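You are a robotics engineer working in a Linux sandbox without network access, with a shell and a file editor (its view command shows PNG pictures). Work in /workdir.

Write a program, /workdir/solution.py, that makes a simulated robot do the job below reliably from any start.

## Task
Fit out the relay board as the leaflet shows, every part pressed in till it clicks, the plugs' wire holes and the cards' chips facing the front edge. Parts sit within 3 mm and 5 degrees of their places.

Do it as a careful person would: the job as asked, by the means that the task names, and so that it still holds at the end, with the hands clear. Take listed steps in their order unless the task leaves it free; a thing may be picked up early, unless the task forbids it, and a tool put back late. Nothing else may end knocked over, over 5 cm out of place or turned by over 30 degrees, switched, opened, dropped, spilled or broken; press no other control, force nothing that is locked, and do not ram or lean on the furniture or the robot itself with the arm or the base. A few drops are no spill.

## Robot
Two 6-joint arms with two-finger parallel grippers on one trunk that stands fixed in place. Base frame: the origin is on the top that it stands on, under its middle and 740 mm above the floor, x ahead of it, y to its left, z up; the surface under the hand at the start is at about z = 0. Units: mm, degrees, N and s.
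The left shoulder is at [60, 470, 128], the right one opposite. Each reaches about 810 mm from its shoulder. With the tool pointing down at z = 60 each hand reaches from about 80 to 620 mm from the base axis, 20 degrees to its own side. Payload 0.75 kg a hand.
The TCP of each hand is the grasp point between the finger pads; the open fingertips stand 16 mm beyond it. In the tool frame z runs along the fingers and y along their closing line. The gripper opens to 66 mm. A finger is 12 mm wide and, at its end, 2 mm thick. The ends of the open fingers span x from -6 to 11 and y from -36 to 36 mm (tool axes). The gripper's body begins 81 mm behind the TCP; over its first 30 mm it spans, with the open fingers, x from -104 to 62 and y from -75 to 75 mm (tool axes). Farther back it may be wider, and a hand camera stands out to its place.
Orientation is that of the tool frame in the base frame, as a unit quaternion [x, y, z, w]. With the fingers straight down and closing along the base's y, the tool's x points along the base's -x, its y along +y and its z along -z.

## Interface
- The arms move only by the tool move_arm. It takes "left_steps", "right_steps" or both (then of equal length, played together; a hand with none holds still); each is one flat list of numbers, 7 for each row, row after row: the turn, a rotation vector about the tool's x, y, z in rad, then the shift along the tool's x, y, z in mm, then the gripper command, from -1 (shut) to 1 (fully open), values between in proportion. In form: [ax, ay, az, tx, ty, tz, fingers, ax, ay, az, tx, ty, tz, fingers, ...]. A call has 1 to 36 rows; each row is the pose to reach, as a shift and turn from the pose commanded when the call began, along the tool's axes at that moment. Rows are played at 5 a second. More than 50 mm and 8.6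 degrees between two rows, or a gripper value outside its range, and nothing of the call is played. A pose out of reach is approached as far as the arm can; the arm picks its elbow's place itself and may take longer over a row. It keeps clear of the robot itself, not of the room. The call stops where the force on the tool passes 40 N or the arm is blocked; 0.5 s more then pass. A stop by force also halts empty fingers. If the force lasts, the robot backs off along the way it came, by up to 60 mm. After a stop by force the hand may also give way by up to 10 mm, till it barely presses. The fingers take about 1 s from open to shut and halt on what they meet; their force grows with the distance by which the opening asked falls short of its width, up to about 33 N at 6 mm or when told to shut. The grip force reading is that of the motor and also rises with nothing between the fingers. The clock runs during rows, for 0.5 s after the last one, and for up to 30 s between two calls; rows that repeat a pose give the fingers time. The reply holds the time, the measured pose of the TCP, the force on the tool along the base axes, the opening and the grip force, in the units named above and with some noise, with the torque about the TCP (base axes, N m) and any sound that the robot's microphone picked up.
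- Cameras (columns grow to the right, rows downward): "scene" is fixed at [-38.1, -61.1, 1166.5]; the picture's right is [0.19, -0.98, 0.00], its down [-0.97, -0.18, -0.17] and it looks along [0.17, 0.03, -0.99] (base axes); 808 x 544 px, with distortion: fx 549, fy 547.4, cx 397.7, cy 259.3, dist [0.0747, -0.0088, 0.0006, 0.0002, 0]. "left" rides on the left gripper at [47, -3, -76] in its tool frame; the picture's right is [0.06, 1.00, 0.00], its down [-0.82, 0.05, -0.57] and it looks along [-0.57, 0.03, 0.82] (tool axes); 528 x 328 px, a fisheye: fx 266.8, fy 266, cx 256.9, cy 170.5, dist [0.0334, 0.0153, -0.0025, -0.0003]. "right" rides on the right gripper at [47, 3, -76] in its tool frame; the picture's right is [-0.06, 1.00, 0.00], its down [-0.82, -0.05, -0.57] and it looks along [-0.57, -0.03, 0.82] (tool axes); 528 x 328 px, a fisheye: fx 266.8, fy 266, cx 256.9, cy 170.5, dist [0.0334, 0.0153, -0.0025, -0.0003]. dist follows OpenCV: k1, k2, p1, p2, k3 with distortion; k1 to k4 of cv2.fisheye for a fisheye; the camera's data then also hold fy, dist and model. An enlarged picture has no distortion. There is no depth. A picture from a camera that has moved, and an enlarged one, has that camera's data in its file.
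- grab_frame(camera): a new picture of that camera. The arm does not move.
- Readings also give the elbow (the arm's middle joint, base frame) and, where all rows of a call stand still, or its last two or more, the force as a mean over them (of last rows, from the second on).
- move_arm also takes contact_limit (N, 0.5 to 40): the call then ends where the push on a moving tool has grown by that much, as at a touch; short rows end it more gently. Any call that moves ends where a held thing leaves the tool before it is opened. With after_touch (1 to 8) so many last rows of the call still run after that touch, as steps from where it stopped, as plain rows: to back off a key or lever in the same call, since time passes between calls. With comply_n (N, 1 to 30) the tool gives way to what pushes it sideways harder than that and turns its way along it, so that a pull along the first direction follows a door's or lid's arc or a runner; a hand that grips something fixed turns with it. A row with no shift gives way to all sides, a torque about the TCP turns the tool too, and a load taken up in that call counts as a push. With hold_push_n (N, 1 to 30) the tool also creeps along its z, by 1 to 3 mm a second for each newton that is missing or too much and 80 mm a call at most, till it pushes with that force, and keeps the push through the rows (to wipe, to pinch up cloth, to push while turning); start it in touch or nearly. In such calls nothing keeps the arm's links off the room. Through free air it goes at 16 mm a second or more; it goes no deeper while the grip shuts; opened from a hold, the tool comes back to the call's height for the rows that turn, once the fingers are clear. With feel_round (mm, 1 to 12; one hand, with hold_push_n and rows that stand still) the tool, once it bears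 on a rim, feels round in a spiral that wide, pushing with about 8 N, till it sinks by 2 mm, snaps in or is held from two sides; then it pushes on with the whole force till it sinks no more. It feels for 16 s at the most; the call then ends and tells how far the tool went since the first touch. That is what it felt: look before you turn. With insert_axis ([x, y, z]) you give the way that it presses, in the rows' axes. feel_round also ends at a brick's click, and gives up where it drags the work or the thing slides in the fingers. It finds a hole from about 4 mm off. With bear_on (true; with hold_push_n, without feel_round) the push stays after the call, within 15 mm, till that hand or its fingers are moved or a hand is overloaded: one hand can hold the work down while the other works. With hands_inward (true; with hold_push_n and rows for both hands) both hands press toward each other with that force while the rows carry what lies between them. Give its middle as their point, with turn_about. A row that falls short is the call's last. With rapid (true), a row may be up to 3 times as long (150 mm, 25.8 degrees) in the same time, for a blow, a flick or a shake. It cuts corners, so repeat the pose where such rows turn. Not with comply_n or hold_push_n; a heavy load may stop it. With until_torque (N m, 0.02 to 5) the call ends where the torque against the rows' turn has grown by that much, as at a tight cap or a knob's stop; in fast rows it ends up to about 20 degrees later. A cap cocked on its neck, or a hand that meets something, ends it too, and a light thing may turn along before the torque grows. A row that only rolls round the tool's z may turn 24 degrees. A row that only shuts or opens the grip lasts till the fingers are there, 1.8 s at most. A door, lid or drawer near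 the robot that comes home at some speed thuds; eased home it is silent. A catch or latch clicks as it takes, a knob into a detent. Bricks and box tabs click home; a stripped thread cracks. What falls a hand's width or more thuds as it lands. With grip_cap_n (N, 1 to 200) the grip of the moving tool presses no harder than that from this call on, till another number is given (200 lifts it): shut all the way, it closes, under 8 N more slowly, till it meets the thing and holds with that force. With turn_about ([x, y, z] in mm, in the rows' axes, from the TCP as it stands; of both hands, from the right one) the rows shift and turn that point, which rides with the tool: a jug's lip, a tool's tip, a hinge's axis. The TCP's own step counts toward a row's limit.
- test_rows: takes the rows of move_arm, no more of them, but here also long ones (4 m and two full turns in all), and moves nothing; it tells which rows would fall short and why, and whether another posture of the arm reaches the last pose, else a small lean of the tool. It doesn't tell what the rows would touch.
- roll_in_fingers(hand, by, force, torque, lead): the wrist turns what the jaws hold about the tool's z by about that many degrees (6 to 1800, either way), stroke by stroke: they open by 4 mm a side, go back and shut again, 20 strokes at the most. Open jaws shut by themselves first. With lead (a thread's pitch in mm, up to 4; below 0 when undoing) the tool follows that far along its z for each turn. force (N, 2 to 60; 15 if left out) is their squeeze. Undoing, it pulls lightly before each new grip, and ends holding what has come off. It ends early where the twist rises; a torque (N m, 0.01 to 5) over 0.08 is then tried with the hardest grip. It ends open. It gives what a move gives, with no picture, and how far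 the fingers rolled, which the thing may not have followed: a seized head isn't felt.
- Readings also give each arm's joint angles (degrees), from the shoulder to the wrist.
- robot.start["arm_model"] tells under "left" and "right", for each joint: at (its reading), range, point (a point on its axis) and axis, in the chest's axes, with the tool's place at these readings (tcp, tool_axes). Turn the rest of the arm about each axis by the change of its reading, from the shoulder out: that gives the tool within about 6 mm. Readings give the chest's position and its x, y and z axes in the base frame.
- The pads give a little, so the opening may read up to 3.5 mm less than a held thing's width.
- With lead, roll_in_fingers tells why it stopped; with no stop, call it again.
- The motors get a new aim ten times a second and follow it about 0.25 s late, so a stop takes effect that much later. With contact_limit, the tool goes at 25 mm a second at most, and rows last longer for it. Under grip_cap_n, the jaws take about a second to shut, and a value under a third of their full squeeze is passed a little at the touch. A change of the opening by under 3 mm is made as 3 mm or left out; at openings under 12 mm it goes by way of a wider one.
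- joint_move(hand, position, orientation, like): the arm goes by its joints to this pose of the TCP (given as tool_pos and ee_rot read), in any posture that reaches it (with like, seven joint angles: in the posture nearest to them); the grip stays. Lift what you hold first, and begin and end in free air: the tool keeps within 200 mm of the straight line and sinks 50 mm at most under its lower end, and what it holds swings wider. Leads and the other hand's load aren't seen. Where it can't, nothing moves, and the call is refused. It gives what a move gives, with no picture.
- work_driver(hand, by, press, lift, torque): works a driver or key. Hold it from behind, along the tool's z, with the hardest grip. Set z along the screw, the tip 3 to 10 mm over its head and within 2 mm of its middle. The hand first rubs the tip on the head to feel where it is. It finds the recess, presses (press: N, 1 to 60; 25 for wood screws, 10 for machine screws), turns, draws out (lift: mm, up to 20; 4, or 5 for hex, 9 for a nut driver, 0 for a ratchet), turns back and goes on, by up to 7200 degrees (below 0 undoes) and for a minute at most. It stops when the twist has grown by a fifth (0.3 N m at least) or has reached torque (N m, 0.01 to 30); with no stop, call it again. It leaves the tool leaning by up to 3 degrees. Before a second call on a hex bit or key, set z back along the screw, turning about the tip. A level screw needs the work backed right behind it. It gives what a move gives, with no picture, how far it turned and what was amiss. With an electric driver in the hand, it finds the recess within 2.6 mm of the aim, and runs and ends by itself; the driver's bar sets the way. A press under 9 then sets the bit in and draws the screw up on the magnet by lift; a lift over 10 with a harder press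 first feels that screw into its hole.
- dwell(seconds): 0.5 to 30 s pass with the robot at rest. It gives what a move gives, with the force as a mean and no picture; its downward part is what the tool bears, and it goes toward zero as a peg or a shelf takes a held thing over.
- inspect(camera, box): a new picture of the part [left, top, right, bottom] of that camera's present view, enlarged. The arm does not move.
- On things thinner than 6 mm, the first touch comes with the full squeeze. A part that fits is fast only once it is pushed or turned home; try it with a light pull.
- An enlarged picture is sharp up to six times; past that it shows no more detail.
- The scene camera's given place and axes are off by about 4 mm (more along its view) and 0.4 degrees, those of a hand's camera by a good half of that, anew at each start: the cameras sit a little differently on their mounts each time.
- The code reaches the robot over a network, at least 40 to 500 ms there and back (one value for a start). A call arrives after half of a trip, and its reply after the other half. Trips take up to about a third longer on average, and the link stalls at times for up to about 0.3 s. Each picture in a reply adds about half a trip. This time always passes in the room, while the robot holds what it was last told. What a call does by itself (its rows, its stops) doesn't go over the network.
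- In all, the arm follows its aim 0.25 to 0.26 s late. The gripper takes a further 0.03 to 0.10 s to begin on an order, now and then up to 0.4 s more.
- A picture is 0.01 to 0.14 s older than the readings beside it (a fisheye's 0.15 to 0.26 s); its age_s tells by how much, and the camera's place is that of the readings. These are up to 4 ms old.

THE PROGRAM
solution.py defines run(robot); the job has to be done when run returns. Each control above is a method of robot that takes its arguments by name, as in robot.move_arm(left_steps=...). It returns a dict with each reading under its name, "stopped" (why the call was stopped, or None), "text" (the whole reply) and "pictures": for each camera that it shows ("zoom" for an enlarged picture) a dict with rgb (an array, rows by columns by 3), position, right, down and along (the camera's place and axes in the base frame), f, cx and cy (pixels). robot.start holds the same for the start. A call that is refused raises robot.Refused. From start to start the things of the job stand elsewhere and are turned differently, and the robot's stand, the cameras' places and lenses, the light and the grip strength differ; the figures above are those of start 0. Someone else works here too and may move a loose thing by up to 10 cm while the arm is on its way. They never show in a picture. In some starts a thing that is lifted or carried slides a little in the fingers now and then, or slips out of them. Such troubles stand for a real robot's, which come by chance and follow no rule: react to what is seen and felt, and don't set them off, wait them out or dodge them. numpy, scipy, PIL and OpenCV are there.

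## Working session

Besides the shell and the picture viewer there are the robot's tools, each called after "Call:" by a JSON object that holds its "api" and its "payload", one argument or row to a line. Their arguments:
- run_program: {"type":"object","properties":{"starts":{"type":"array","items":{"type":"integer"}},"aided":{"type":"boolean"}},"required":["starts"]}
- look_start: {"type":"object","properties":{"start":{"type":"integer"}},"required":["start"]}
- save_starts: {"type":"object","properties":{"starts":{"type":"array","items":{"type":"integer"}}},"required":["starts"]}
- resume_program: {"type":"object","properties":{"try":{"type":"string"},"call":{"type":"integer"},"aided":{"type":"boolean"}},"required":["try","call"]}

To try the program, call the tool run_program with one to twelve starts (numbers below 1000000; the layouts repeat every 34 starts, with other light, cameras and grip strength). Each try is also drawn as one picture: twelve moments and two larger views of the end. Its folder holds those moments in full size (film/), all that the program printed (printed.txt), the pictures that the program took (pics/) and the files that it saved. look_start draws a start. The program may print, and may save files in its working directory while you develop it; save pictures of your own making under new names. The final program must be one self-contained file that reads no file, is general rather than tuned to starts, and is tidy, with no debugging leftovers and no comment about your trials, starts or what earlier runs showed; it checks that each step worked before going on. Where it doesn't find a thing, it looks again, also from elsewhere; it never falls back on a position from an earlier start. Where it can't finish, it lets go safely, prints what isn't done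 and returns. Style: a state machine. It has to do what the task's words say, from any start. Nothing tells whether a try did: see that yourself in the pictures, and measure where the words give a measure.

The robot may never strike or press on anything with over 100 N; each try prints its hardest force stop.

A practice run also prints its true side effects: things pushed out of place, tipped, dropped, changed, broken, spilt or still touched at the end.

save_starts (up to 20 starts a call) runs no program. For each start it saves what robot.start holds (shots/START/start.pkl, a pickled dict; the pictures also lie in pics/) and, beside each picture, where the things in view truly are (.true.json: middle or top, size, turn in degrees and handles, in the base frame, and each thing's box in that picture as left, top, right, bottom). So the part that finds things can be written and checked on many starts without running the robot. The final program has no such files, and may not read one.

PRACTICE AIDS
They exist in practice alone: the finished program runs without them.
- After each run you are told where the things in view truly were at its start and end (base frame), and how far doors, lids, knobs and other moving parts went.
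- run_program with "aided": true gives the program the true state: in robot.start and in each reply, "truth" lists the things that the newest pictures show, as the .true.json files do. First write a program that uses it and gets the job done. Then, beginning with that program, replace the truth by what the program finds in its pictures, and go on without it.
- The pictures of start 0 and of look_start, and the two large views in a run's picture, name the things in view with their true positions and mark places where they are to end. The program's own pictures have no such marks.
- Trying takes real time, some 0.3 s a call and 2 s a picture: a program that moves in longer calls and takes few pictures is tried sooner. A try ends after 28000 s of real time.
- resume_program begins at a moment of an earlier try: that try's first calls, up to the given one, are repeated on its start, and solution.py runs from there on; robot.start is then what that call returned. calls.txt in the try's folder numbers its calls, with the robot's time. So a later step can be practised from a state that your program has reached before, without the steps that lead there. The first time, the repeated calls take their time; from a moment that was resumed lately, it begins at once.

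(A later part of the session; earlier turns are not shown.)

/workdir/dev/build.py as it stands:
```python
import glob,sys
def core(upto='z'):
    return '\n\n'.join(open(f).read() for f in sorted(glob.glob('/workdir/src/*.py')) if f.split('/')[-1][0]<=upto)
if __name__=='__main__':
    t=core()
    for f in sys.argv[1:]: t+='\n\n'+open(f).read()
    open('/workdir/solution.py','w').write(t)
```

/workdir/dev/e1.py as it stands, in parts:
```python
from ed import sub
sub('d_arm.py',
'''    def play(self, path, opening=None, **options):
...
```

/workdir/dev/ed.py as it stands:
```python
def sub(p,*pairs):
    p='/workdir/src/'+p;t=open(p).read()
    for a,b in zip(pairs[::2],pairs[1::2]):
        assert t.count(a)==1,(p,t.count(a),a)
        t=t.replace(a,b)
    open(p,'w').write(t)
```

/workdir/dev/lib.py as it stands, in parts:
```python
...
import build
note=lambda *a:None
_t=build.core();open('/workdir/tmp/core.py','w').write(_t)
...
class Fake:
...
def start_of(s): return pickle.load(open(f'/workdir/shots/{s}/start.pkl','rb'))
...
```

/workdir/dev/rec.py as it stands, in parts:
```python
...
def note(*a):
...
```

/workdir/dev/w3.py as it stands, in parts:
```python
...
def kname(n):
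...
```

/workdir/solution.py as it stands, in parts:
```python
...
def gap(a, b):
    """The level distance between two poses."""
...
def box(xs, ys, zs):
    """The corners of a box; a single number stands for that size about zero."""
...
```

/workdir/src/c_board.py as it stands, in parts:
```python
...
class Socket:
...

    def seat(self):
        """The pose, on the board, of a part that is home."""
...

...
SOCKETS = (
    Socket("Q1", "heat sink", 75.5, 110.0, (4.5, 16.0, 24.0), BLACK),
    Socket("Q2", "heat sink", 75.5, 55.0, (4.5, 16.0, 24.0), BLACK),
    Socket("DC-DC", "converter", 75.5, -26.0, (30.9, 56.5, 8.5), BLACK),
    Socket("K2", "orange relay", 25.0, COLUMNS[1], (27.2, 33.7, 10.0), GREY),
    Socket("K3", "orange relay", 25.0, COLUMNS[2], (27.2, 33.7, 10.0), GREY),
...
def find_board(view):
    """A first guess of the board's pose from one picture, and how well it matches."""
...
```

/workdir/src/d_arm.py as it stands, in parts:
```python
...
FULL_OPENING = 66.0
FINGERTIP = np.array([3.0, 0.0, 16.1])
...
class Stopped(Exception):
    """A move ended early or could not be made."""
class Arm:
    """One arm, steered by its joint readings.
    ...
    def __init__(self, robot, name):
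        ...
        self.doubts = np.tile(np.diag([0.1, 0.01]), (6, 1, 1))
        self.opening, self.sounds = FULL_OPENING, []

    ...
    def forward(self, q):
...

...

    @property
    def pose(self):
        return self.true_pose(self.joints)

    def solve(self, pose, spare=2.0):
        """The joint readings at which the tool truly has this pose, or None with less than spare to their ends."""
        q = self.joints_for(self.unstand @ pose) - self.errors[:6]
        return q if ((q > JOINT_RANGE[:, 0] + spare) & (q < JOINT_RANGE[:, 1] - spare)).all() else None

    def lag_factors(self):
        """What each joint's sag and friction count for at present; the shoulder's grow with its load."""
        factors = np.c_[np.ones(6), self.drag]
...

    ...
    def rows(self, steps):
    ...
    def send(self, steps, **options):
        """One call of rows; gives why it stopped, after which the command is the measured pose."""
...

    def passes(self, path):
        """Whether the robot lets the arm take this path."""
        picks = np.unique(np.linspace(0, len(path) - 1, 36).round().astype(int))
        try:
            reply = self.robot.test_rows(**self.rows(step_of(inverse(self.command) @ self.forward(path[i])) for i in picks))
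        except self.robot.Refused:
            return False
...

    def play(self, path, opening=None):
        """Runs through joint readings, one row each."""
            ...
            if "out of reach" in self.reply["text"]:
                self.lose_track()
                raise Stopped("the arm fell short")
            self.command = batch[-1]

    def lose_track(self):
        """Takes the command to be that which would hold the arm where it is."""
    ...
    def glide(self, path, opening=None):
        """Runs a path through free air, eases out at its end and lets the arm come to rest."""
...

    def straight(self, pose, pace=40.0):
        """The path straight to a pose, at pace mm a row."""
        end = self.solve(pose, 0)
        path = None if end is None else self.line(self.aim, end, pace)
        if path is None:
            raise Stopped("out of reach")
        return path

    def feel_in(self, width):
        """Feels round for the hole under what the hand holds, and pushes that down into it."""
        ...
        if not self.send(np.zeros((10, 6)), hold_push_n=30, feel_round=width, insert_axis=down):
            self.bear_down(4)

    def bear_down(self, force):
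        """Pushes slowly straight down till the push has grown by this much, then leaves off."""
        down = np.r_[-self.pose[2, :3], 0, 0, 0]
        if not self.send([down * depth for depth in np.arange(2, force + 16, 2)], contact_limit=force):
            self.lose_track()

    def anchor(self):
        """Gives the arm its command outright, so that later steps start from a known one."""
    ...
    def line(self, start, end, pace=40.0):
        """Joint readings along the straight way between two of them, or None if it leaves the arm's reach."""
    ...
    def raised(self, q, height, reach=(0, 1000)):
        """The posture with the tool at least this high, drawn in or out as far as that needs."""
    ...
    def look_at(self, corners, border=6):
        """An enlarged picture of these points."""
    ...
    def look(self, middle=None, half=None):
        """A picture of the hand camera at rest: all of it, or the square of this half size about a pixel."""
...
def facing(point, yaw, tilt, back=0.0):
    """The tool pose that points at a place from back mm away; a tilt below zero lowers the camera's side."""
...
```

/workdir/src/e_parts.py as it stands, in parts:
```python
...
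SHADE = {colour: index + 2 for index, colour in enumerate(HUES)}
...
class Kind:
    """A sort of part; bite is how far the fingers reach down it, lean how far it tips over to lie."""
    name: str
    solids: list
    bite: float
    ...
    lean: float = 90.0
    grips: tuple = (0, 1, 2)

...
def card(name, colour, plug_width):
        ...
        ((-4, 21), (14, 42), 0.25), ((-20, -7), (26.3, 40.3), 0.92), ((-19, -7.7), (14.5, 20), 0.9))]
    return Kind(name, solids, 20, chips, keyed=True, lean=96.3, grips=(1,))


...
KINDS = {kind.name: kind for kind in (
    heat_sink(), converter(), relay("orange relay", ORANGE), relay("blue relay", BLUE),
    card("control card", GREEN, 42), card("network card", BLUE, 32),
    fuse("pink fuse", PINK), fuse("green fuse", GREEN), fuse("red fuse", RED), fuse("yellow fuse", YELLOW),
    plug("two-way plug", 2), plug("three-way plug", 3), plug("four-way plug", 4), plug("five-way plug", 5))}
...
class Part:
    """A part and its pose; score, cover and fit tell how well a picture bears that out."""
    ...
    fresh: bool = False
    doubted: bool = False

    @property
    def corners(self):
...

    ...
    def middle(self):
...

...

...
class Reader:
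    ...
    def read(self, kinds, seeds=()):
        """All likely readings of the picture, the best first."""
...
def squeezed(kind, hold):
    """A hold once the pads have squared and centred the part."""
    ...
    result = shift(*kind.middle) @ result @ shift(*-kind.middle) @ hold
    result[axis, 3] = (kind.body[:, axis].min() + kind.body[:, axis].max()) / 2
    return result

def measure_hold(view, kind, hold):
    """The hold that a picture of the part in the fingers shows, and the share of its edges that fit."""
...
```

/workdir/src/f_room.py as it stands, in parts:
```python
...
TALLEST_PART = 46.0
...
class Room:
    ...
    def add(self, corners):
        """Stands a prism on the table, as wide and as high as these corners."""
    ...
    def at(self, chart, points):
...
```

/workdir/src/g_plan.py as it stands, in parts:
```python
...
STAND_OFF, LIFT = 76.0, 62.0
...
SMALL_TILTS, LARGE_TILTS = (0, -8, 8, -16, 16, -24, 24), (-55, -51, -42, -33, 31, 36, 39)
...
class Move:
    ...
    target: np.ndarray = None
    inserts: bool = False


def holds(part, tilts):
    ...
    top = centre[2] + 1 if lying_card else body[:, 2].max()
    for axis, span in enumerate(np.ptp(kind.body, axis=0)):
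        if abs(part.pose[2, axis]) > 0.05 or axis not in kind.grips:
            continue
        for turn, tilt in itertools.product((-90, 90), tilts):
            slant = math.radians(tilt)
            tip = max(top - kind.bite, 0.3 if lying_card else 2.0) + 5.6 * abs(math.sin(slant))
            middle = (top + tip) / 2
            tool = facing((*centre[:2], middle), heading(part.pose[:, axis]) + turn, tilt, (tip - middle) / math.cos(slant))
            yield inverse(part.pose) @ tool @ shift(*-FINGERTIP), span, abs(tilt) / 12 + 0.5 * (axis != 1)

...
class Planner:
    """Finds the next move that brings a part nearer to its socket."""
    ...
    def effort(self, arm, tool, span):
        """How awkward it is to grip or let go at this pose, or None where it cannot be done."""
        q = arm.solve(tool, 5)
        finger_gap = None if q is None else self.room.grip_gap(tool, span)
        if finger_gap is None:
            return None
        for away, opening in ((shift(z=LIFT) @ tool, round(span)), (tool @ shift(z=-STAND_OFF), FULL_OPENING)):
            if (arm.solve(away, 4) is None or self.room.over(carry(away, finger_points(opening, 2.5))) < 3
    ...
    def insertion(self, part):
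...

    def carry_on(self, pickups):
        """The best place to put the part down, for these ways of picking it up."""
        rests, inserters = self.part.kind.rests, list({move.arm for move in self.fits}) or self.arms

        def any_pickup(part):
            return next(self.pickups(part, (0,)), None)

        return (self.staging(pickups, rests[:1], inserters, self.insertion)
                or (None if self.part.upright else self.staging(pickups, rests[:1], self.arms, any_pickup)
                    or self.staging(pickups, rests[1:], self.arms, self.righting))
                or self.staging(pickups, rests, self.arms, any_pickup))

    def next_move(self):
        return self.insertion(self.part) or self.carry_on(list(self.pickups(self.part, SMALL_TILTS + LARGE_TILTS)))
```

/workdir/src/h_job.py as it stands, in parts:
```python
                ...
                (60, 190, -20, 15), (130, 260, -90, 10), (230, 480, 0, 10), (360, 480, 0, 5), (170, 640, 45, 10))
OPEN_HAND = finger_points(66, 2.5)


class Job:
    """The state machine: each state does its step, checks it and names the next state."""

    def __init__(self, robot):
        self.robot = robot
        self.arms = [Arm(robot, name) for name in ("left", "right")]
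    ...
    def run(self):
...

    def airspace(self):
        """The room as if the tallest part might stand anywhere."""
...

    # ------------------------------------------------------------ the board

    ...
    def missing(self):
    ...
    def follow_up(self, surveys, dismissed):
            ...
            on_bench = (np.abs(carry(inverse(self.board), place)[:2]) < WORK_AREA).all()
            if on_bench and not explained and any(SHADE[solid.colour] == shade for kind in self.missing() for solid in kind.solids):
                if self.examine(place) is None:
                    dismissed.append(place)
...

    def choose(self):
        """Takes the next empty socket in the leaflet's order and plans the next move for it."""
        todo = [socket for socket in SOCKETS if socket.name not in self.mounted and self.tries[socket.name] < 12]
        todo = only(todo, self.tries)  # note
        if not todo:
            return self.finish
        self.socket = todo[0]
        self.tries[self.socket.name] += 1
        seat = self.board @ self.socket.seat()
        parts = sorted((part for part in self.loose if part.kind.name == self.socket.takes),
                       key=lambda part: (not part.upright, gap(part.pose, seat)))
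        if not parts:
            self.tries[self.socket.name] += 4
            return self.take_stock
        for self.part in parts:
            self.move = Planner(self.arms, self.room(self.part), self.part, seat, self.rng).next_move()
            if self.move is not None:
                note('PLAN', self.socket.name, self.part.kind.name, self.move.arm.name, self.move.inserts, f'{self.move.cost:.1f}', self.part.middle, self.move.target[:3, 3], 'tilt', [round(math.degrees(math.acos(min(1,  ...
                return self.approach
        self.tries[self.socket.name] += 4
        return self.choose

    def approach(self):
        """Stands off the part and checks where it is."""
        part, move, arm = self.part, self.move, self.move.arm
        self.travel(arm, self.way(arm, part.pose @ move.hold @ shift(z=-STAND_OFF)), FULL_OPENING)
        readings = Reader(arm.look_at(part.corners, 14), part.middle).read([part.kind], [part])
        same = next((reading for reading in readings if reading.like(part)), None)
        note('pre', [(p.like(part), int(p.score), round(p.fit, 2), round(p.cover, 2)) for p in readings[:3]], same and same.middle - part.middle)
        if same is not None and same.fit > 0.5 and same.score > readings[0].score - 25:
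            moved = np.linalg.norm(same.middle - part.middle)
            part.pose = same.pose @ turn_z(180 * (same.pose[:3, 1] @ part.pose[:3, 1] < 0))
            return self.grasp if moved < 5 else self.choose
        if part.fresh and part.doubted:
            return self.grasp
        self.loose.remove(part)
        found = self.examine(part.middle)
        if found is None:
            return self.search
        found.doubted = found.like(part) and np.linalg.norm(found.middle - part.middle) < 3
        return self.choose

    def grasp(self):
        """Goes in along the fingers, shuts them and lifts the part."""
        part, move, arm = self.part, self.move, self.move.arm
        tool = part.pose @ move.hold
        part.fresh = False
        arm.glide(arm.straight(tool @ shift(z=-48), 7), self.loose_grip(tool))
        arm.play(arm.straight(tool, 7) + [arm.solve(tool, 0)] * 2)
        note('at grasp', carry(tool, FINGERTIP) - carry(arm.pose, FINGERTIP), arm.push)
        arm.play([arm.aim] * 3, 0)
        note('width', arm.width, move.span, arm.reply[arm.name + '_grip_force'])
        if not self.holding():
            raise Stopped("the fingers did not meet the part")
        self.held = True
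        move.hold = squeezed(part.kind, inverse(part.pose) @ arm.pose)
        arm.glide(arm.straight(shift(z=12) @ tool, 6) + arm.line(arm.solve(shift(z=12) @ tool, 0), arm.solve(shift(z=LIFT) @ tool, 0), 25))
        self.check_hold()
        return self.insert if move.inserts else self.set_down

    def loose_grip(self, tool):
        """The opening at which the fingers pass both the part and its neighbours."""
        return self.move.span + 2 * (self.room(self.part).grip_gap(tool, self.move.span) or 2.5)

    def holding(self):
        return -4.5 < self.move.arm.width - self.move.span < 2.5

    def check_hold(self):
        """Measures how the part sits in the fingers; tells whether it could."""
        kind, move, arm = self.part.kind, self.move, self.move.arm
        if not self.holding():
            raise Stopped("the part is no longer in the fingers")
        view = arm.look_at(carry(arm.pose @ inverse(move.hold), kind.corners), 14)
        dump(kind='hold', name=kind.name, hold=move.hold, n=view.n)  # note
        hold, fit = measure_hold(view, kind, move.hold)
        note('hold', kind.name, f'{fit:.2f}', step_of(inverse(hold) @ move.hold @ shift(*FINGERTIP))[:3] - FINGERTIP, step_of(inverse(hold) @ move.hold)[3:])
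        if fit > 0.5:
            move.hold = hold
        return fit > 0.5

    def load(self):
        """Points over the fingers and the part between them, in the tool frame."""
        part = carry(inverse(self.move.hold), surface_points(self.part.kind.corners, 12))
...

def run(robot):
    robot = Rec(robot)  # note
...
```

View /workdir/tmp/a.png

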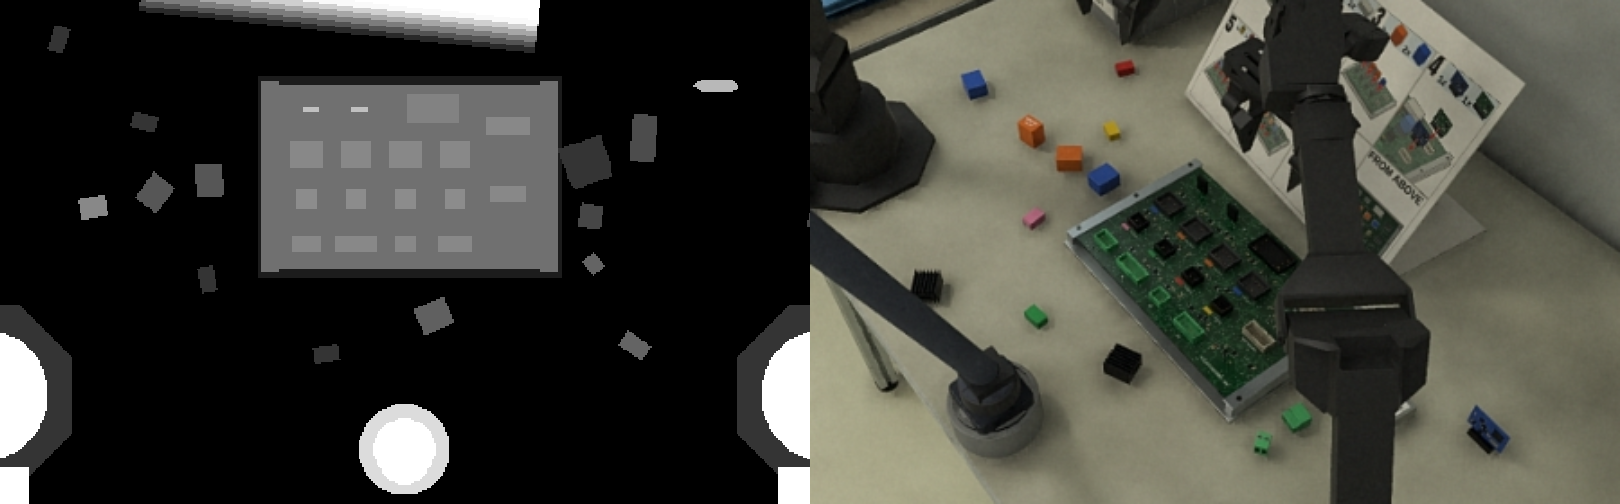

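```bash
cd /workdir/dev; cat > e2.py <<'E'
from ed import sub
sub('c_board.py','''    def seat(self):''','''    @property
    def depth(self):
        return self.size[2] - self.floor

    def seat(self):''')
sub('e_parts.py','lean=96.3, grips=(1,))','lean=96.3, grips=(None, 0, 15))',
 '    grips: tuple = (0, 1, 2)','    grips: tuple = (0.5, 0, 0.5)',
 '''    """A sort of part; bite is how far the fingers reach down it, lean how far it tips over to lie."""''',
 '''    """A sort of part; bite is how far the fingers reach down it, lean how far it tips over to lie.

    grips tells for each axis how unwelcome a grip along it is."""''',
 '''    doubted: bool = False
''','''    doubted: bool = False
    moves: int = 0
''')
sub('d_arm.py','self.opening, self.sounds = FULL_OPENING, []','self.opening, self.sounds, self.barred = FULL_OPENING, [], []')
sub('g_plan.py',
'''    for axis, span in enumerate(np.ptp(kind.body, axis=0)):
        if abs(part.pose[2, axis]) > 0.05 or axis not in kind.grips:
            continue
''','''    for axis, span in enumerate(np.ptp(kind.body, axis=0)):
        if abs(part.pose[2, axis]) > 0.15 or kind.grips[axis] is None:
            continue
        if axis == 2:
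            centre[:2], span = part.middle[:2], kind.size[2]
''',
'''span, abs(tilt) / 12 + 0.5 * (axis != 1)''','''span, abs(tilt) / 12 + kind.grips[axis]''',
'''        q = arm.solve(tool, 5)
        finger_gap = None if q is None else self.room.grip_gap(tool, span)
''','''        q = arm.solve(tool, 5)
        if q is None or any(np.abs(q - barred).max() < 3 for barred in arm.barred):
            return None
        finger_gap = self.room.grip_gap(tool, span)
''',
'''    def carry_on(self, pickups):
        """The best place to put the part down, for these ways of picking it up."""
        rests, inserters = self.part.kind.rests, list({move.arm for move in self.fits}) or self.arms

        def any_pickup(part):
            return next(self.pickups(part, (0,)), None)

        return (self.staging(pickups, rests[:1], inserters, self.insertion)
                or (None if self.part.upright else self.staging(pickups, rests[:1], self.arms, any_pickup)
                    or self.staging(pickups, rests[1:], self.arms, self.righting))
                or self.staging(pickups, rests, self.arms, any_pickup))

    def next_move(self):
        return self.insertion(self.part) or self.carry_on(list(self.pickups(self.part, SMALL_TILTS + LARGE_TILTS)))''',
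'''    def plain_pickup(self, part):
        return min(self.pickups(part, (0,)), key=lambda move: move.cost, default=None)

    def carry_on(self, pickups=None):
        """The best move that puts the part down again, by one of these ways of picking it up or by any."""
        pickups = pickups or list(self.pickups(self.part, SMALL_TILTS + LARGE_TILTS))
        rests = self.part.kind.rests
        inserters = [arm for arm in self.arms if any(move.arm is arm for move in self.fits)] or self.arms
        return (self.staging(pickups, rests[:1], inserters, self.insertion)
                or (None if self.part.upright else self.staging(pickups, rests[:1], self.arms, self.plain_pickup)
                    or self.staging(pickups, rests[1:], self.arms, self.righting))
                or self.staging(pickups, rests, self.arms, self.plain_pickup))

    def next_move(self):
        return self.insertion(self.part) or self.carry_on()''')

t=open('/workdir/src/h_job.py').read()
def between(a,b,new):
    global t
    i=t.index(a);j=t.index(b,i) if b else len(t)
    t=t[:i]+new+t[j:]
between('    def airspace(self)','    # ------------------------------------------------------------ the board','''    def airspace(self, without=None):
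        """The room as if the tallest part might stand anywhere."""
        room = self.room(without)
        np.maximum(room.heights, TALLEST_PART, out=room.heights)
        return room

    def way(self, arm, pose, onward=()):
        """A clear way for the hand to a pose, from which it could also go on through the onward ones, or None."""
        stops = [arm.solve(stop) for stop in (pose, *onward)]
        if any(stop is None for stop in stops):
            return None
        laden = self.held and arm is self.move.arm
        room, points = (self.airspace(self.part), load(self.part, self.move)) if laden else (self.airspace(), OPEN_HAND)
        rest = [q for a, b in zip(stops, stops[1:]) for q in arm.line(a, b) or [b]]
        routes = itertools.islice(room.routes(arm, arm.aim, stops[0], points), 6)
        return next((path for path in routes if arm.passes(path, rest)), None)

    def take_turn(self, arm):
        """Gets the other arm out of this one's way."""
        for other in self.arms:
            if other is not arm:
                self.park(other)

    def travel(self, arm, pose, opening=None):
        self.take_turn(arm)
        self.follow(arm, self.way(arm, pose), opening)

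    def follow(self, arm, path, opening):
        if path is None:
            raise Stopped("no clear way")
        self.parked.discard(arm)
        arm.glide(path, opening)

    def park(self, arm):
        if arm not in self.parked:
            self.follow(arm, self.way(arm, facing((260, 480 * arm.side, 230), 0, 0)), FULL_OPENING)
            self.parked.add(arm)

    def visit(self, arm, poses):
        """Takes the open hand to the first of these poses that it can get to; gives that pose or None."""
        room = self.airspace()
        for pose in poses:
            if arm.solve(pose) is not None and room.free(pose, OPEN_HAND):
                self.take_turn(arm)
                path = self.way(arm, pose)
                if path is not None:
                    self.follow(arm, path, FULL_OPENING)
                    return pose
        return None

''')
between('    def choose(self)','    def approach(self)','''    def choose(self):
        """Takes the next empty socket in the leaflet's order and plans the next move toward filling it."""
        todo = [socket for socket in SOCKETS if socket.name not in self.mounted and self.tries[socket.name] < 20]
        todo = only(todo, self.tries)  # note
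        if not todo:
            return self.finish
        self.socket = todo[0]
        self.tries[self.socket.name] += 1
        seat = self.board @ self.socket.seat()
        parts = sorted((part for part in self.loose if part.kind.name == self.socket.takes),
                       key=lambda part: (not part.upright, gap(part.pose, seat)))
        if not parts:
            self.tries[self.socket.name] += 4
            return self.take_stock
        neighbours = sorted((part for part in self.loose if part not in parts and gap(part.pose, parts[0].pose) < 110),
                            key=lambda part: gap(part.pose, parts[0].pose))
        chores = [(part, Planner.carry_on) for part in self.loose if part not in parts and self.hemmed_in(part)]
        chores += [(part, Planner.next_move) for part in parts] + [(part, Planner.carry_on) for part in neighbours]
        for self.part, chore in chores:
            self.move = self.plan(chore)
            if self.move is not None:
                note('PLAN', self.socket.name, chore.__name__, self.part.kind.name, self.move.arm.name, self.move.inserts, f'{self.move.cost:.1f}', self.part.middle, self.move.target[:3, 3], 'tilt', [round(math.degrees(math.acos(min(1, -(p @ self.move.hold)[2, 2])))) for p in (self.part.pose, self.move.target)], self.move.span)
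                return self.approach
            self.part.roomy = True
        self.tries[self.socket.name] += 4
        self.loose.remove(parts[0])
        self.examine(parts[0].middle)
        return self.choose

    def planner(self, part, room):
        """The planner for a part; it goes to the socket in hand, or else to the next one of its kind."""
        socket = next(socket for socket in (self.socket, *SOCKETS)
                      if socket.takes == part.kind.name and socket.name not in self.mounted)
        return Planner(self.arms, room, part, self.board @ socket.seat(), self.rng)

    def hemmed_in(self, part):
        """Whether the parts that go on the board before this one would leave the hand no way to it."""
        if not part.roomy:
            room = Room(self.furniture.heights)
            for socket in itertools.takewhile(lambda socket: socket.takes != part.kind.name, SOCKETS):
                room.add(carry(self.board @ socket.seat(), KINDS[socket.takes].corners))
            pickups = self.planner(part, room).pickups(part, SMALL_TILTS + LARGE_TILTS)
            part.roomy = next((move for move in pickups if move.cost < 12), None) is not None
        return not part.roomy

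    def plan(self, chore):
        """The planner's best move of which the robot allows every stretch, or None."""
        part, room = self.part, self.room(self.part)
        for _ in range(25):
            move = chore(self.planner(part, room))
            if move is None:
                break
            arm, take, put = move.arm, part.pose @ move.hold, move.target @ move.hold
            lifted, hover = shift(z=LIFT) @ take, shift(z=LIFT) @ put
            self.take_turn(arm)
            if not self.held and self.way(arm, take @ shift(z=-STAND_OFF), (take, lifted)) is None:
                arm.barred.append(arm.solve(take))
            elif self.way(arm, hover, (put, put @ shift(z=-STAND_OFF))) is None:
                arm.barred.append(arm.solve(put))
            elif self.held or any(self.airspace(part).routes(arm, arm.solve(lifted), arm.solve(hover), load(part, move))):
                return move
            else:
                arm.barred.append(arm.solve(take if move.inserts else put))
            note('barred', arm.name, arm.barred[-1], part.middle, move.target[:3, 3])
        return None

''')
t=t.replace("self.travel(arm, self.way(arm, part.pose @ move.hold @ shift(z=-STAND_OFF)), FULL_OPENING)","self.travel(arm, part.pose @ move.hold @ shift(z=-STAND_OFF), FULL_OPENING)")
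between('    def grasp(self)','def run(robot)','''    def grasp(self):
        """Goes in along the fingers, shuts them and lifts the part."""
        part, move, arm = self.part, self.move, self.move.arm
        tool = part.pose @ move.hold
        part.fresh, part.roomy = False, True
        arm.glide(arm.straight([tool @ shift(z=-48)], 7), self.loose_grip(tool))
        arm.play(arm.straight([tool, tool, tool], 7))
        note('at grasp', carry(tool, FINGERTIP) - carry(arm.pose, FINGERTIP), arm.push)
        arm.play([arm.aim] * 3, 0)
        note('width', arm.width, move.span, arm.reply[arm.name + '_grip_force'])
        if not self.holding():
            raise Stopped("the fingers did not meet the part")
        self.held = True
        move.hold = squeezed(part.kind, inverse(part.pose) @ arm.pose)
        arm.glide(arm.straight([shift(z=rise) @ tool for rise in (6, 12, LIFT)], 25))
        self.check_hold()
        return self.insert if move.inserts else self.set_down

    def loose_grip(self, tool):
        """The opening at which the fingers pass both the part and its neighbours."""
        return self.move.span + 2 * (self.room(self.part).grip_gap(tool, self.move.span) or 2.5)

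    def holding(self):
        return -4.5 < self.move.arm.width - self.move.span < 2.5

    def check_hold(self):
        """Measures how the part sits in the fingers; tells whether it could."""
        kind, move, arm = self.part.kind, self.move, self.move.arm
        if not self.holding():
            raise Stopped("the part is no longer in the fingers")
        view = arm.look_at(carry(arm.pose @ inverse(move.hold), kind.corners), 14)
        dump(kind='hold', name=kind.name, hold=move.hold, n=view.n)  # note
        hold, fit = measure_hold(view, kind, move.hold)
        note('hold', kind.name, f'{fit:.2f}', step_of(inverse(hold) @ move.hold @ shift(*FINGERTIP))[:3] - FINGERTIP, step_of(inverse(hold) @ move.hold)[3:])
        if fit > 0.5:
            move.hold = hold
        return fit > 0.5

    def let_go(self, tool):
        """Opens the fingers a little at this pose and draws them back along their length."""
        arm = self.move.arm
        arm.play(arm.straight([tool, tool]))
        arm.play([arm.aim] * 2, self.loose_grip(tool))
        self.held = False
        arm.play(arm.straight([tool @ shift(z=-back) for back in (6, 13, 21, 30, 44, 60, STAND_OFF)]))

    def set_down(self):
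        """Puts the part on the table, where it can be taken by a better hold or by the other hand."""
        part, move, arm = self.part, self.move, self.move.arm
        self.travel(arm, shift(z=LIFT) @ move.target @ move.hold)
        self.check_hold()
        tool = shift(z=0.2) @ move.target @ move.hold
        arm.glide(arm.straight([shift(z=22) @ tool], 10))
        arm.play(arm.straight([tool, tool], 5))
        note('set', self.offset(), arm.push)
        if not self.holding():
            raise Stopped("the part is no longer in the fingers")
        part.pose = move.target
        self.let_go(tool)
        return self.choose

    def insert(self):
        """Brings the part's foot just over its socket."""
        move, arm, socket = self.move, self.move.arm, self.socket
        self.travel(arm, shift(z=max(socket.depth + 40, LIFT - 8)) @ move.target @ move.hold)
        self.check_hold()
        v = arm.look((257, 125), 125)  # note
        dump(kind='hover', socket=socket.name, hold=move.hold, target=move.target, n=v.n, mounted={k: p.pose for k, p in self.mounted.items()})  # note
        arm.glide(arm.straight([shift(z=socket.depth + 16) @ move.target @ move.hold], 10))
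        note('hover', self.offset())
        return self.press

    def offset(self):
        """Where the part in the fingers is, from its target."""
        return step_of(inverse(self.move.target) @ self.move.arm.pose @ inverse(self.move.hold))

    def press(self):
        """Lowers the part into its socket, feels for the way in and pushes till it clicks."""
        move, arm, socket = self.move, self.move.arm, self.socket
        entered = shift(z=socket.depth - 3) @ move.target @ move.hold
        arm.sounds.clear()
        arm.play(arm.straight([entered, entered], 4))
        note('press rim', self.offset(), arm.reply[arm.name + '_contact_force'], arm.width)
        height = math.inf
        while not arm.latched and SUNK < self.offset()[2] < height - 0.8:
            height = self.offset()[2]
            arm.feel_in(3 + min(move.misses, 2))
            note('press feel', self.offset(), arm.reply[arm.name + '_contact_force'], arm.width)
        for force in (24, 31):
            if not arm.latched and self.offset()[2] < min(socket.depth - 1, 8):
                arm.bear_down(force)
                note('press bear', force, self.offset(), arm.reply[arm.name + '_contact_force'], arm.width)
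        return self.release if arm.latched else self.withdraw

    def withdraw(self):
        """The part has not clicked: lifts it out, for another try or for a new hold."""
        move, arm = self.move, self.move.arm
        height = self.offset()[2]
        arm.glide(arm.straight([shift(z=max(height, 0) + rise) @ move.target @ move.hold for rise in (4, 12, 24, 45)], 12))
        arm.anchor()
        move.misses += 1
        if move.misses > 2:
            raise Stopped("the part does not go into its socket")
        return self.insert

    def release(self):
        """Leaves the part in its socket; it counts as fitted unless it was heard to come loose."""
        part, move, arm = self.part, self.move, self.move.arm
        part.pose = move.target
        self.loose.remove(part)
        self.mounted[self.socket.name] = part
        note('MOUNTED', self.socket.name)
        self.let_go(shift(z=np.clip(self.offset()[2], -1, 3)) @ move.target @ move.hold)
        arm.anchor()
        if not arm.latched:
            self.loose.append(self.mounted.pop(self.socket.name))
        arm.play([arm.aim] * 2, FULL_OPENING)  # note
        arm.look_at(self.part.corners, 25)  # note
        return self.choose

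    # ------------------------------------------------------------ trouble and the end

    def recover(self):
        """Gets the hand clear after a stop; puts down what it still holds, or looks for what it lost."""
        self.tries["recover"] += 1
        if self.tries["recover"] > 30:
            return self.finish
        if self.held and not self.holding():
            self.held, self.part.pose = False, self.move.arm.pose @ inverse(self.move.hold)
        for arm in self.arms:
            if arm not in self.parked:
                arm.lose_track() if arm.reply["stopped"] else None
                if not self.held and arm.opening == 0:
                    arm.play([arm.aim] * 2, max(arm.width, self.move.span) + 8)
                goal = arm.raised(arm.aim, min(arm.pose[2, 3] + 60, 150))
                if goal is not None:
                    arm.glide(arm.line(arm.aim, goal, 10) or [arm.aim])
                arm.anchor()
        if self.move is None:
            return self.take_stock if all(arm.errors.any() for arm in self.arms) else self.locate
        if not self.held:
            return self.search if self.part in self.loose else self.choose
        self.check_hold()
        self.part.pose = self.move.arm.pose @ inverse(self.move.hold)
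        holding = replace(self.move, inserts=False, misses=0)
        move = self.plan(lambda planner: planner.carry_on([holding]))
        if move is None:
            return self.finish
        self.move = move
        return self.set_down

    def finish(self):
        """Puts down what a hand may still hold and takes both hands away."""
        if self.tries["finish"] < 3:
            self.tries["finish"] += 1
            if self.held:
                arm = self.move.arm
                for _ in range(6):
                    if arm.bear_down(8):
                        break
                self.let_go(arm.pose)
            for arm in self.arms:
                self.park(arm)
        return None


''')
t=t.replace("                arm.lose_track() if arm.reply[\"stopped\"] else None\n","")
t=t.replace('''OPEN_HAND = finger_points(66, 2.5)
''','''OPEN_HAND = finger_points(66, 2.5)
SUNK = 2.8


def load(part, move):
    """Points over the fingers and the part between them, in the tool frame."""
    return np.vstack([finger_points(round(move.span), 2.5), carry(inverse(move.hold), surface_points(part.kind.corners, 12))])
''')
t=t.replace('''            if on_bench and not explained and any(SHADE[solid.colour] == shade for kind in self.missing() for solid in kind.solids):
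''','''            on_bench &= self.furniture.at(self.furniture.heights, place) < 100
            wanted = any(SHADE[solid.colour] == shade for kind in self.missing() for solid in kind.solids)
            if on_bench and wanted and not explained:
''')
open('/workdir/src/h_job.py','w').write(t)
sub('e_parts.py','    moves: int = 0\n','    roomy: bool = False\n')
sub('g_plan.py','''    inserts: bool = False
''','''    inserts: bool = False
    misses: int = 0
''')
sub('d_arm.py','''    def passes(self, path):
        """Whether the robot lets the arm take this path."""
        picks = np.unique(np.linspace(0, len(path) - 1, 36).round().astype(int))
        try:
            reply = self.robot.test_rows(**self.rows(step_of(inverse(self.command) @ self.forward(path[i])) for i in picks))
''','''    @property
    def latched(self):
        return self.sounds[-1:] == ["snap"]

    def passes(self, path, onward):
        """Whether the robot lets the arm take this path and the short one after it."""
        picks = np.unique(np.linspace(0, len(path) - 1, 36 - len(onward)).round().astype(int))
        steps = [step_of(inverse(self.command) @ self.forward(q)) for q in [path[i] for i in picks] + onward]
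        try:
            reply = self.robot.test_rows(**self.rows(steps))
''',
'''    def straight(self, pose, pace=40.0):
        """The path straight to a pose, at pace mm a row."""
        end = self.solve(pose, 0)
        path = None if end is None else self.line(self.aim, end, pace)
        if path is None:
            raise Stopped("out of reach")
        return path
''','''    def straight(self, poses, pace=40.0):
        """The path straight through these poses, at up to pace mm a row."""
        path = [self.aim]
        for pose in poses:
            end = self.solve(pose, 0)
            leg = None if end is None else self.line(path[-1], end, pace)
            if leg is None:
                raise Stopped("out of reach")
            path += leg
        return path[1:]
''',
'''        """Pushes slowly straight down till the push has grown by this much, then leaves off."""
        down = np.r_[-self.pose[2, :3], 0, 0, 0]
        if not self.send([down * depth for depth in np.arange(2, force + 16, 2)], contact_limit=force):
            self.lose_track()
''','''        """Pushes slowly straight down till the push has grown by this much; tells whether it did."""
        steps = [np.r_[-depth * self.pose[2, :3], 0, 0, 0] for depth in np.arange(2, force + 16, 2)]
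        if self.send(steps, contact_limit=force):
            return True
        self.command = self.command @ nudge(steps[-1])
        self.aim = self.joints
        return False
''',
'''            self.bear_down(4)
''','''            self.lose_track()
            self.bear_down(4)
''')
E
python e2.py; cat > w14.py <<'E'
from w3 import *
dump=lambda **k:None
only=lambda todo,tries:todo
Arm.passes=lambda *a:True
def _glide(s,path,opening=None): s.aim=s.joints=path[-1]
Arm.glide=_glide
def layout(s):
    st=start_of(s);job=Job(Fake(st));p=st['pictures']['scene'];v=View(p,given_pose(p))
    f=f'../tmp/lay{s}.pkl'
    if not os.path.exists(f):pickle.dump((find_board(v)[0],find_leaflet(v)[0]),open(f,'wb'))
    job.board,job.leaflet=pickle.load(open(f,'rb'));job.furnish([box((545,700),(400,650),(0,130))])
    T=json.load(open(f'../shots/{s}/pics/000_scene.true.json'));T=T if isinstance(T,list) else T['things']
    for t in T:
        k=KINDS[kname(t['name'])];r=k.rests[0] if t['tilt']<5 else min(k.rests[1:],key=lambda r:abs(carry(r,k.corners)[:,2].max()-t['foot_top_z'][1])+abs(r[2,2])*9)
        job.loose.append(Part(k,shift(*t['centre'][:2])@turn_z(t['yaw']-90)@r))
    return job
if __name__=='__main__':
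  for s in map(int,sys.argv[1:]):
    job=layout(s);t0=time.process_time();o=[''];job.examine=lambda p:o.append('NONE ')
    for a in job.arms: job.park(a)
    while True:
        st=job.choose()
        if st==job.finish:break
        if st!=job.approach:continue
        m,p=job.move,job.part;a=m.arm
        o.append(('' if p.kind.name==job.socket.takes else '('+p.kind.name+')')+(a.name[0].upper() if m.inserts else a.name[0])+'*'*(m.cost>15))
        if os.environ.get('V')==job.socket.name:print(p.middle.round(),p.pose[:3,2],'->',m.target[:3,3].round(),m.target[:3,2],m.arm.name,m.hold[:3,2],round(m.cost,1))
        p.pose=m.target;p.roomy=True;job.parked.discard(a);a.aim=a.solve(m.target@m.hold@shift(z=-STAND_OFF))
        if m.inserts:job.loose.remove(p);job.mounted[job.socket.name]=p;o.append(str(round(math.degrees(math.acos(min(1,-m.hold[2,2])))) or '')+' ')
    print(s,f'{time.process_time()-t0:.0f}s',''.join(o),[len(a.barred) for a in job.arms])
E
(python w14.py $(seq 0 16) > ../tmp/o1 &  python w14.py $(seq 17 33) > ../tmp/o2; wait); cat ../tmp/o1 ../tmp/o2
```

```text
Traceback (most recent call last):
  File "/workdir/dev/w14.py", line 22, in <module>
    st=job.choose()
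  File "/workdir/tmp/core.py", line 1610, in choose
    todo = only(todo, self.tries)  # note
           ^^^^
NameError: name 'only' is not defined
Traceback (most recent call last):
  File "/workdir/dev/w14.py", line 22, in <module>
    st=job.choose()
  File "/workdir/tmp/core.py", line 1610, in choose
    todo = only(todo, self.tries)  # note
           ^^^^
NameError: name 'only' is not defined
```

```bash
cd /workdir/dev; sed -i 's/^note=lambda \*a:None$/note=lambda *a:None\ndump=lambda **k:None\nonly=lambda todo,tries:todo/' lib.py; (python w14.py $(seq 0 16) > ../tmp/o1 &  python w14.py $(seq 17 33) > ../tmp/o2; wait); cat ../tmp/o1 ../tmp/o2
```

```text
Traceback (most recent call last):
  File "/workdir/dev/w14.py", line 26, in <module>
    o.append(('' if p.kind.name==job.socket.takes else '('+p.kind.name+')')+(a.name[0].upper() if m.inserts else a.name[0])+'*'*(m.cost>15))
                                                                                                                            ~~~^^~~~~~~~~~~
TypeError: can't multiply sequence by non-int of type 'numpy.bool'
Traceback (most recent call last):
  File "/workdir/dev/w14.py", line 26, in <module>
    o.append(('' if p.kind.name==job.socket.takes else '('+p.kind.name+')')+(a.name[0].upper() if m.inserts else a.name[0])+'*'*(m.cost>15))
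                                                                                                                            ~~~^^~~~~~~~~~~
TypeError: can't multiply sequence by non-int of type 'numpy.bool'
```

```bash
cd /workdir/dev; sed -i "s/'\*'\*(m.cost>15)/'*'*int(m.cost>15)/" w14.py; (python w14.py $(seq 0 16) > ../tmp/o1 &  python w14.py $(seq 17 33) > ../tmp/o2; wait); cat ../tmp/o1 ../tmp/o2
```

```text
0 15s lL R8 L llL L L R R lL llL llL lL rrR24 R16 R rrR  [0, 0]
1 9s lL R L lL lL lL16 R rR lL llL llL lL8 llL rrR R R  [0, 0]
2 10s rrL R8 L L L lL8 R rR rL llL lL llL R24 rR8 R rrR  [0, 0]
3 9s lL R L8 lL24 L llR R rR lL lL llR16 lL24 R rR rlR R  [0, 0]
4 14s llL R L llL L lL8 rR R llL llL llL lL8 llL rR8 rR R  [0, 0]
5 8s llL8 R L8 lL24 L lR R R llL lL lL24 rrR R R R rR  [0, 0]
6 10s lL R llL lL L lL8 rR R llL llL llL lL8 R16 R R rR  [0, 0]
7 11s llL R L L16 L L24 rR R llL llL lR8 llL24 R8 rR R R  [0, 0]
8 10s lL L16 L L L L R rR lL lL llL llL lL rrR16 R R  [0, 0]
9 13s llL R L lL8 L llL24 R R lL llL llL8 llL24 llL R R R8  [0, 0]
10 8s llL R L L L L16 R R llL llL lL lR R16 rR rR R  [0, 0]
11 10s lL R16 L L16 L lL8 R rrR llL lL lL llL R24 rrR R rR  [0, 0]
12 15s lL R24 L llL llL llL R R llL lL llL llL L16 rR24 R16 R  [0, 0]
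13 11s llL L L L L lL R R llL llL llL llL L24 rR24 rR16 R  [0, 0]
14 12s lL R L L L lL8 rrR R llL llL llL lL rR24 rR8 R R  [0, 0]
15 14s llL R L8 lL24 llL lR R R lL lL llR8 lL24 R rrR R R  [0, 0]
16 16s (control card)r*llL R L lL lL lL16 rR R lL llL llL lL8 rrR16 rrR R R  [0, 0]
17 14s llL R24 L lL L L llL8 R lL llL lL llL L rrR24 L16 R  [0, 0]
18 10s lL L L llL L lL llL8 R llL lL lL lL llL rR24 rR16 R  [0, 0]
19 16s llL L16 L llL llL llL l*lL8 R lL lL lL llL lL rR24 llL R  [0, 0]
20 12s lL R lL llL llL lL16 R R llL lL llL llL8 R16 rR R rR  [0, 0]
21 9s rrR16 R L8 lL24 L lR rR R llL llL lL16 llL24 R24 rR R rR  [0, 0]
22 13s llL R L8 L24 L lR rrR R llL llL lL16 llL24 R rR rrR rR  [0, 0]
23 12s llL R L L L lL16 R R llL llL lL llL8 R16 rR R R8  [0, 0]
24 10s rL8 R L8 L24 L llR8 R R8 lL llL llL16 lL24 R rR R rR  [0, 0]
25 11s llL R16 L llL L llL R rR lL rR24 lL llL R24 R16 rR R  [0, 0]
26 11s llL R L L L llL8 rR R8 lL lL llL llL R16 rR llL R  [0, 0]
27 10s llL R L8 L24 L lR R rrR lL llL lL16 llL24 R8 rR R R  [0, 0]
28 14s llL R L lL L L16 R R lL lL llL llL8 R24 rrR8 rrR R  [0, 0]
29 10s llR R L8 lL24 L lR R rrR lL lL lL16 llR16 R16 rrR rR R  [0, 0]
30 18s llL R L lL lL llL8 R R llL llL llL lL R16 rrR rrR rR  [0, 0]
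31 13s lL8 R llL8 lL24 L lR R R lL lL lL16 lL24 rR rrR R R8  [0, 0]
32 19s lL R8 L llL llL llL16 R R lL llL llL llR R16 rR R R  [0, 0]
33 13s llL R L llL lL lL R R llL llL lL llL rR24 R24 R16 R  [0, 0]
```

```bash
cd /workdir/dev; python - <<'E'
from ed import sub
sub('e_parts.py','''    result[axis, 3] = (kind.body[:, axis].min() + kind.body[:, axis].max()) / 2
''','''    result[axis, 3] = kind.middle[axis]
''')
E
python - <<'E'
import sys;sys.path.insert(0,'/workdir/dev')
from lib import *
for k in KINDS.values(): print(k.name,(k.body.min(0)+k.body.max(0))/2,k.middle)
E
python build.py rec.py; python -m py_compile ../solution.py
```

```text
heat sink [ 0.  0. 17.] [ 0.  0. 17.]
converter [0.  0.  9.5] [0.  0.  9.5]
orange relay [ 0.    0.   17.05] [ 0.    0.   17.05]
blue relay [ 0.    0.   17.05] [ 0.    0.   17.05]
control card [ 0.    0.   28.55] [ 0.  0. 23.]
network card [ 0.    0.   28.55] [ 0.  0. 23.]
pink fuse [ 0.   0.  13.3] [ 0.   0.  13.3]
green fuse [ 0.   0.  13.3] [ 0.   0.  13.3]
red fuse [ 0.   0.  13.3] [ 0.   0.  13.3]
yellow fuse [ 0.   0.  13.3] [ 0.   0.  13.3]
two-way plug [ 0.    0.   17.25] [ 0.   0.  12.5]
three-way plug [ 0.    0.   17.25] [ 0.   0.  12.5]
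four-way plug [ 0.    0.   17.25] [ 0.   0.  12.5]
five-way plug [ 0.    0.   17.25] [ 0.   0.  12.5]
```

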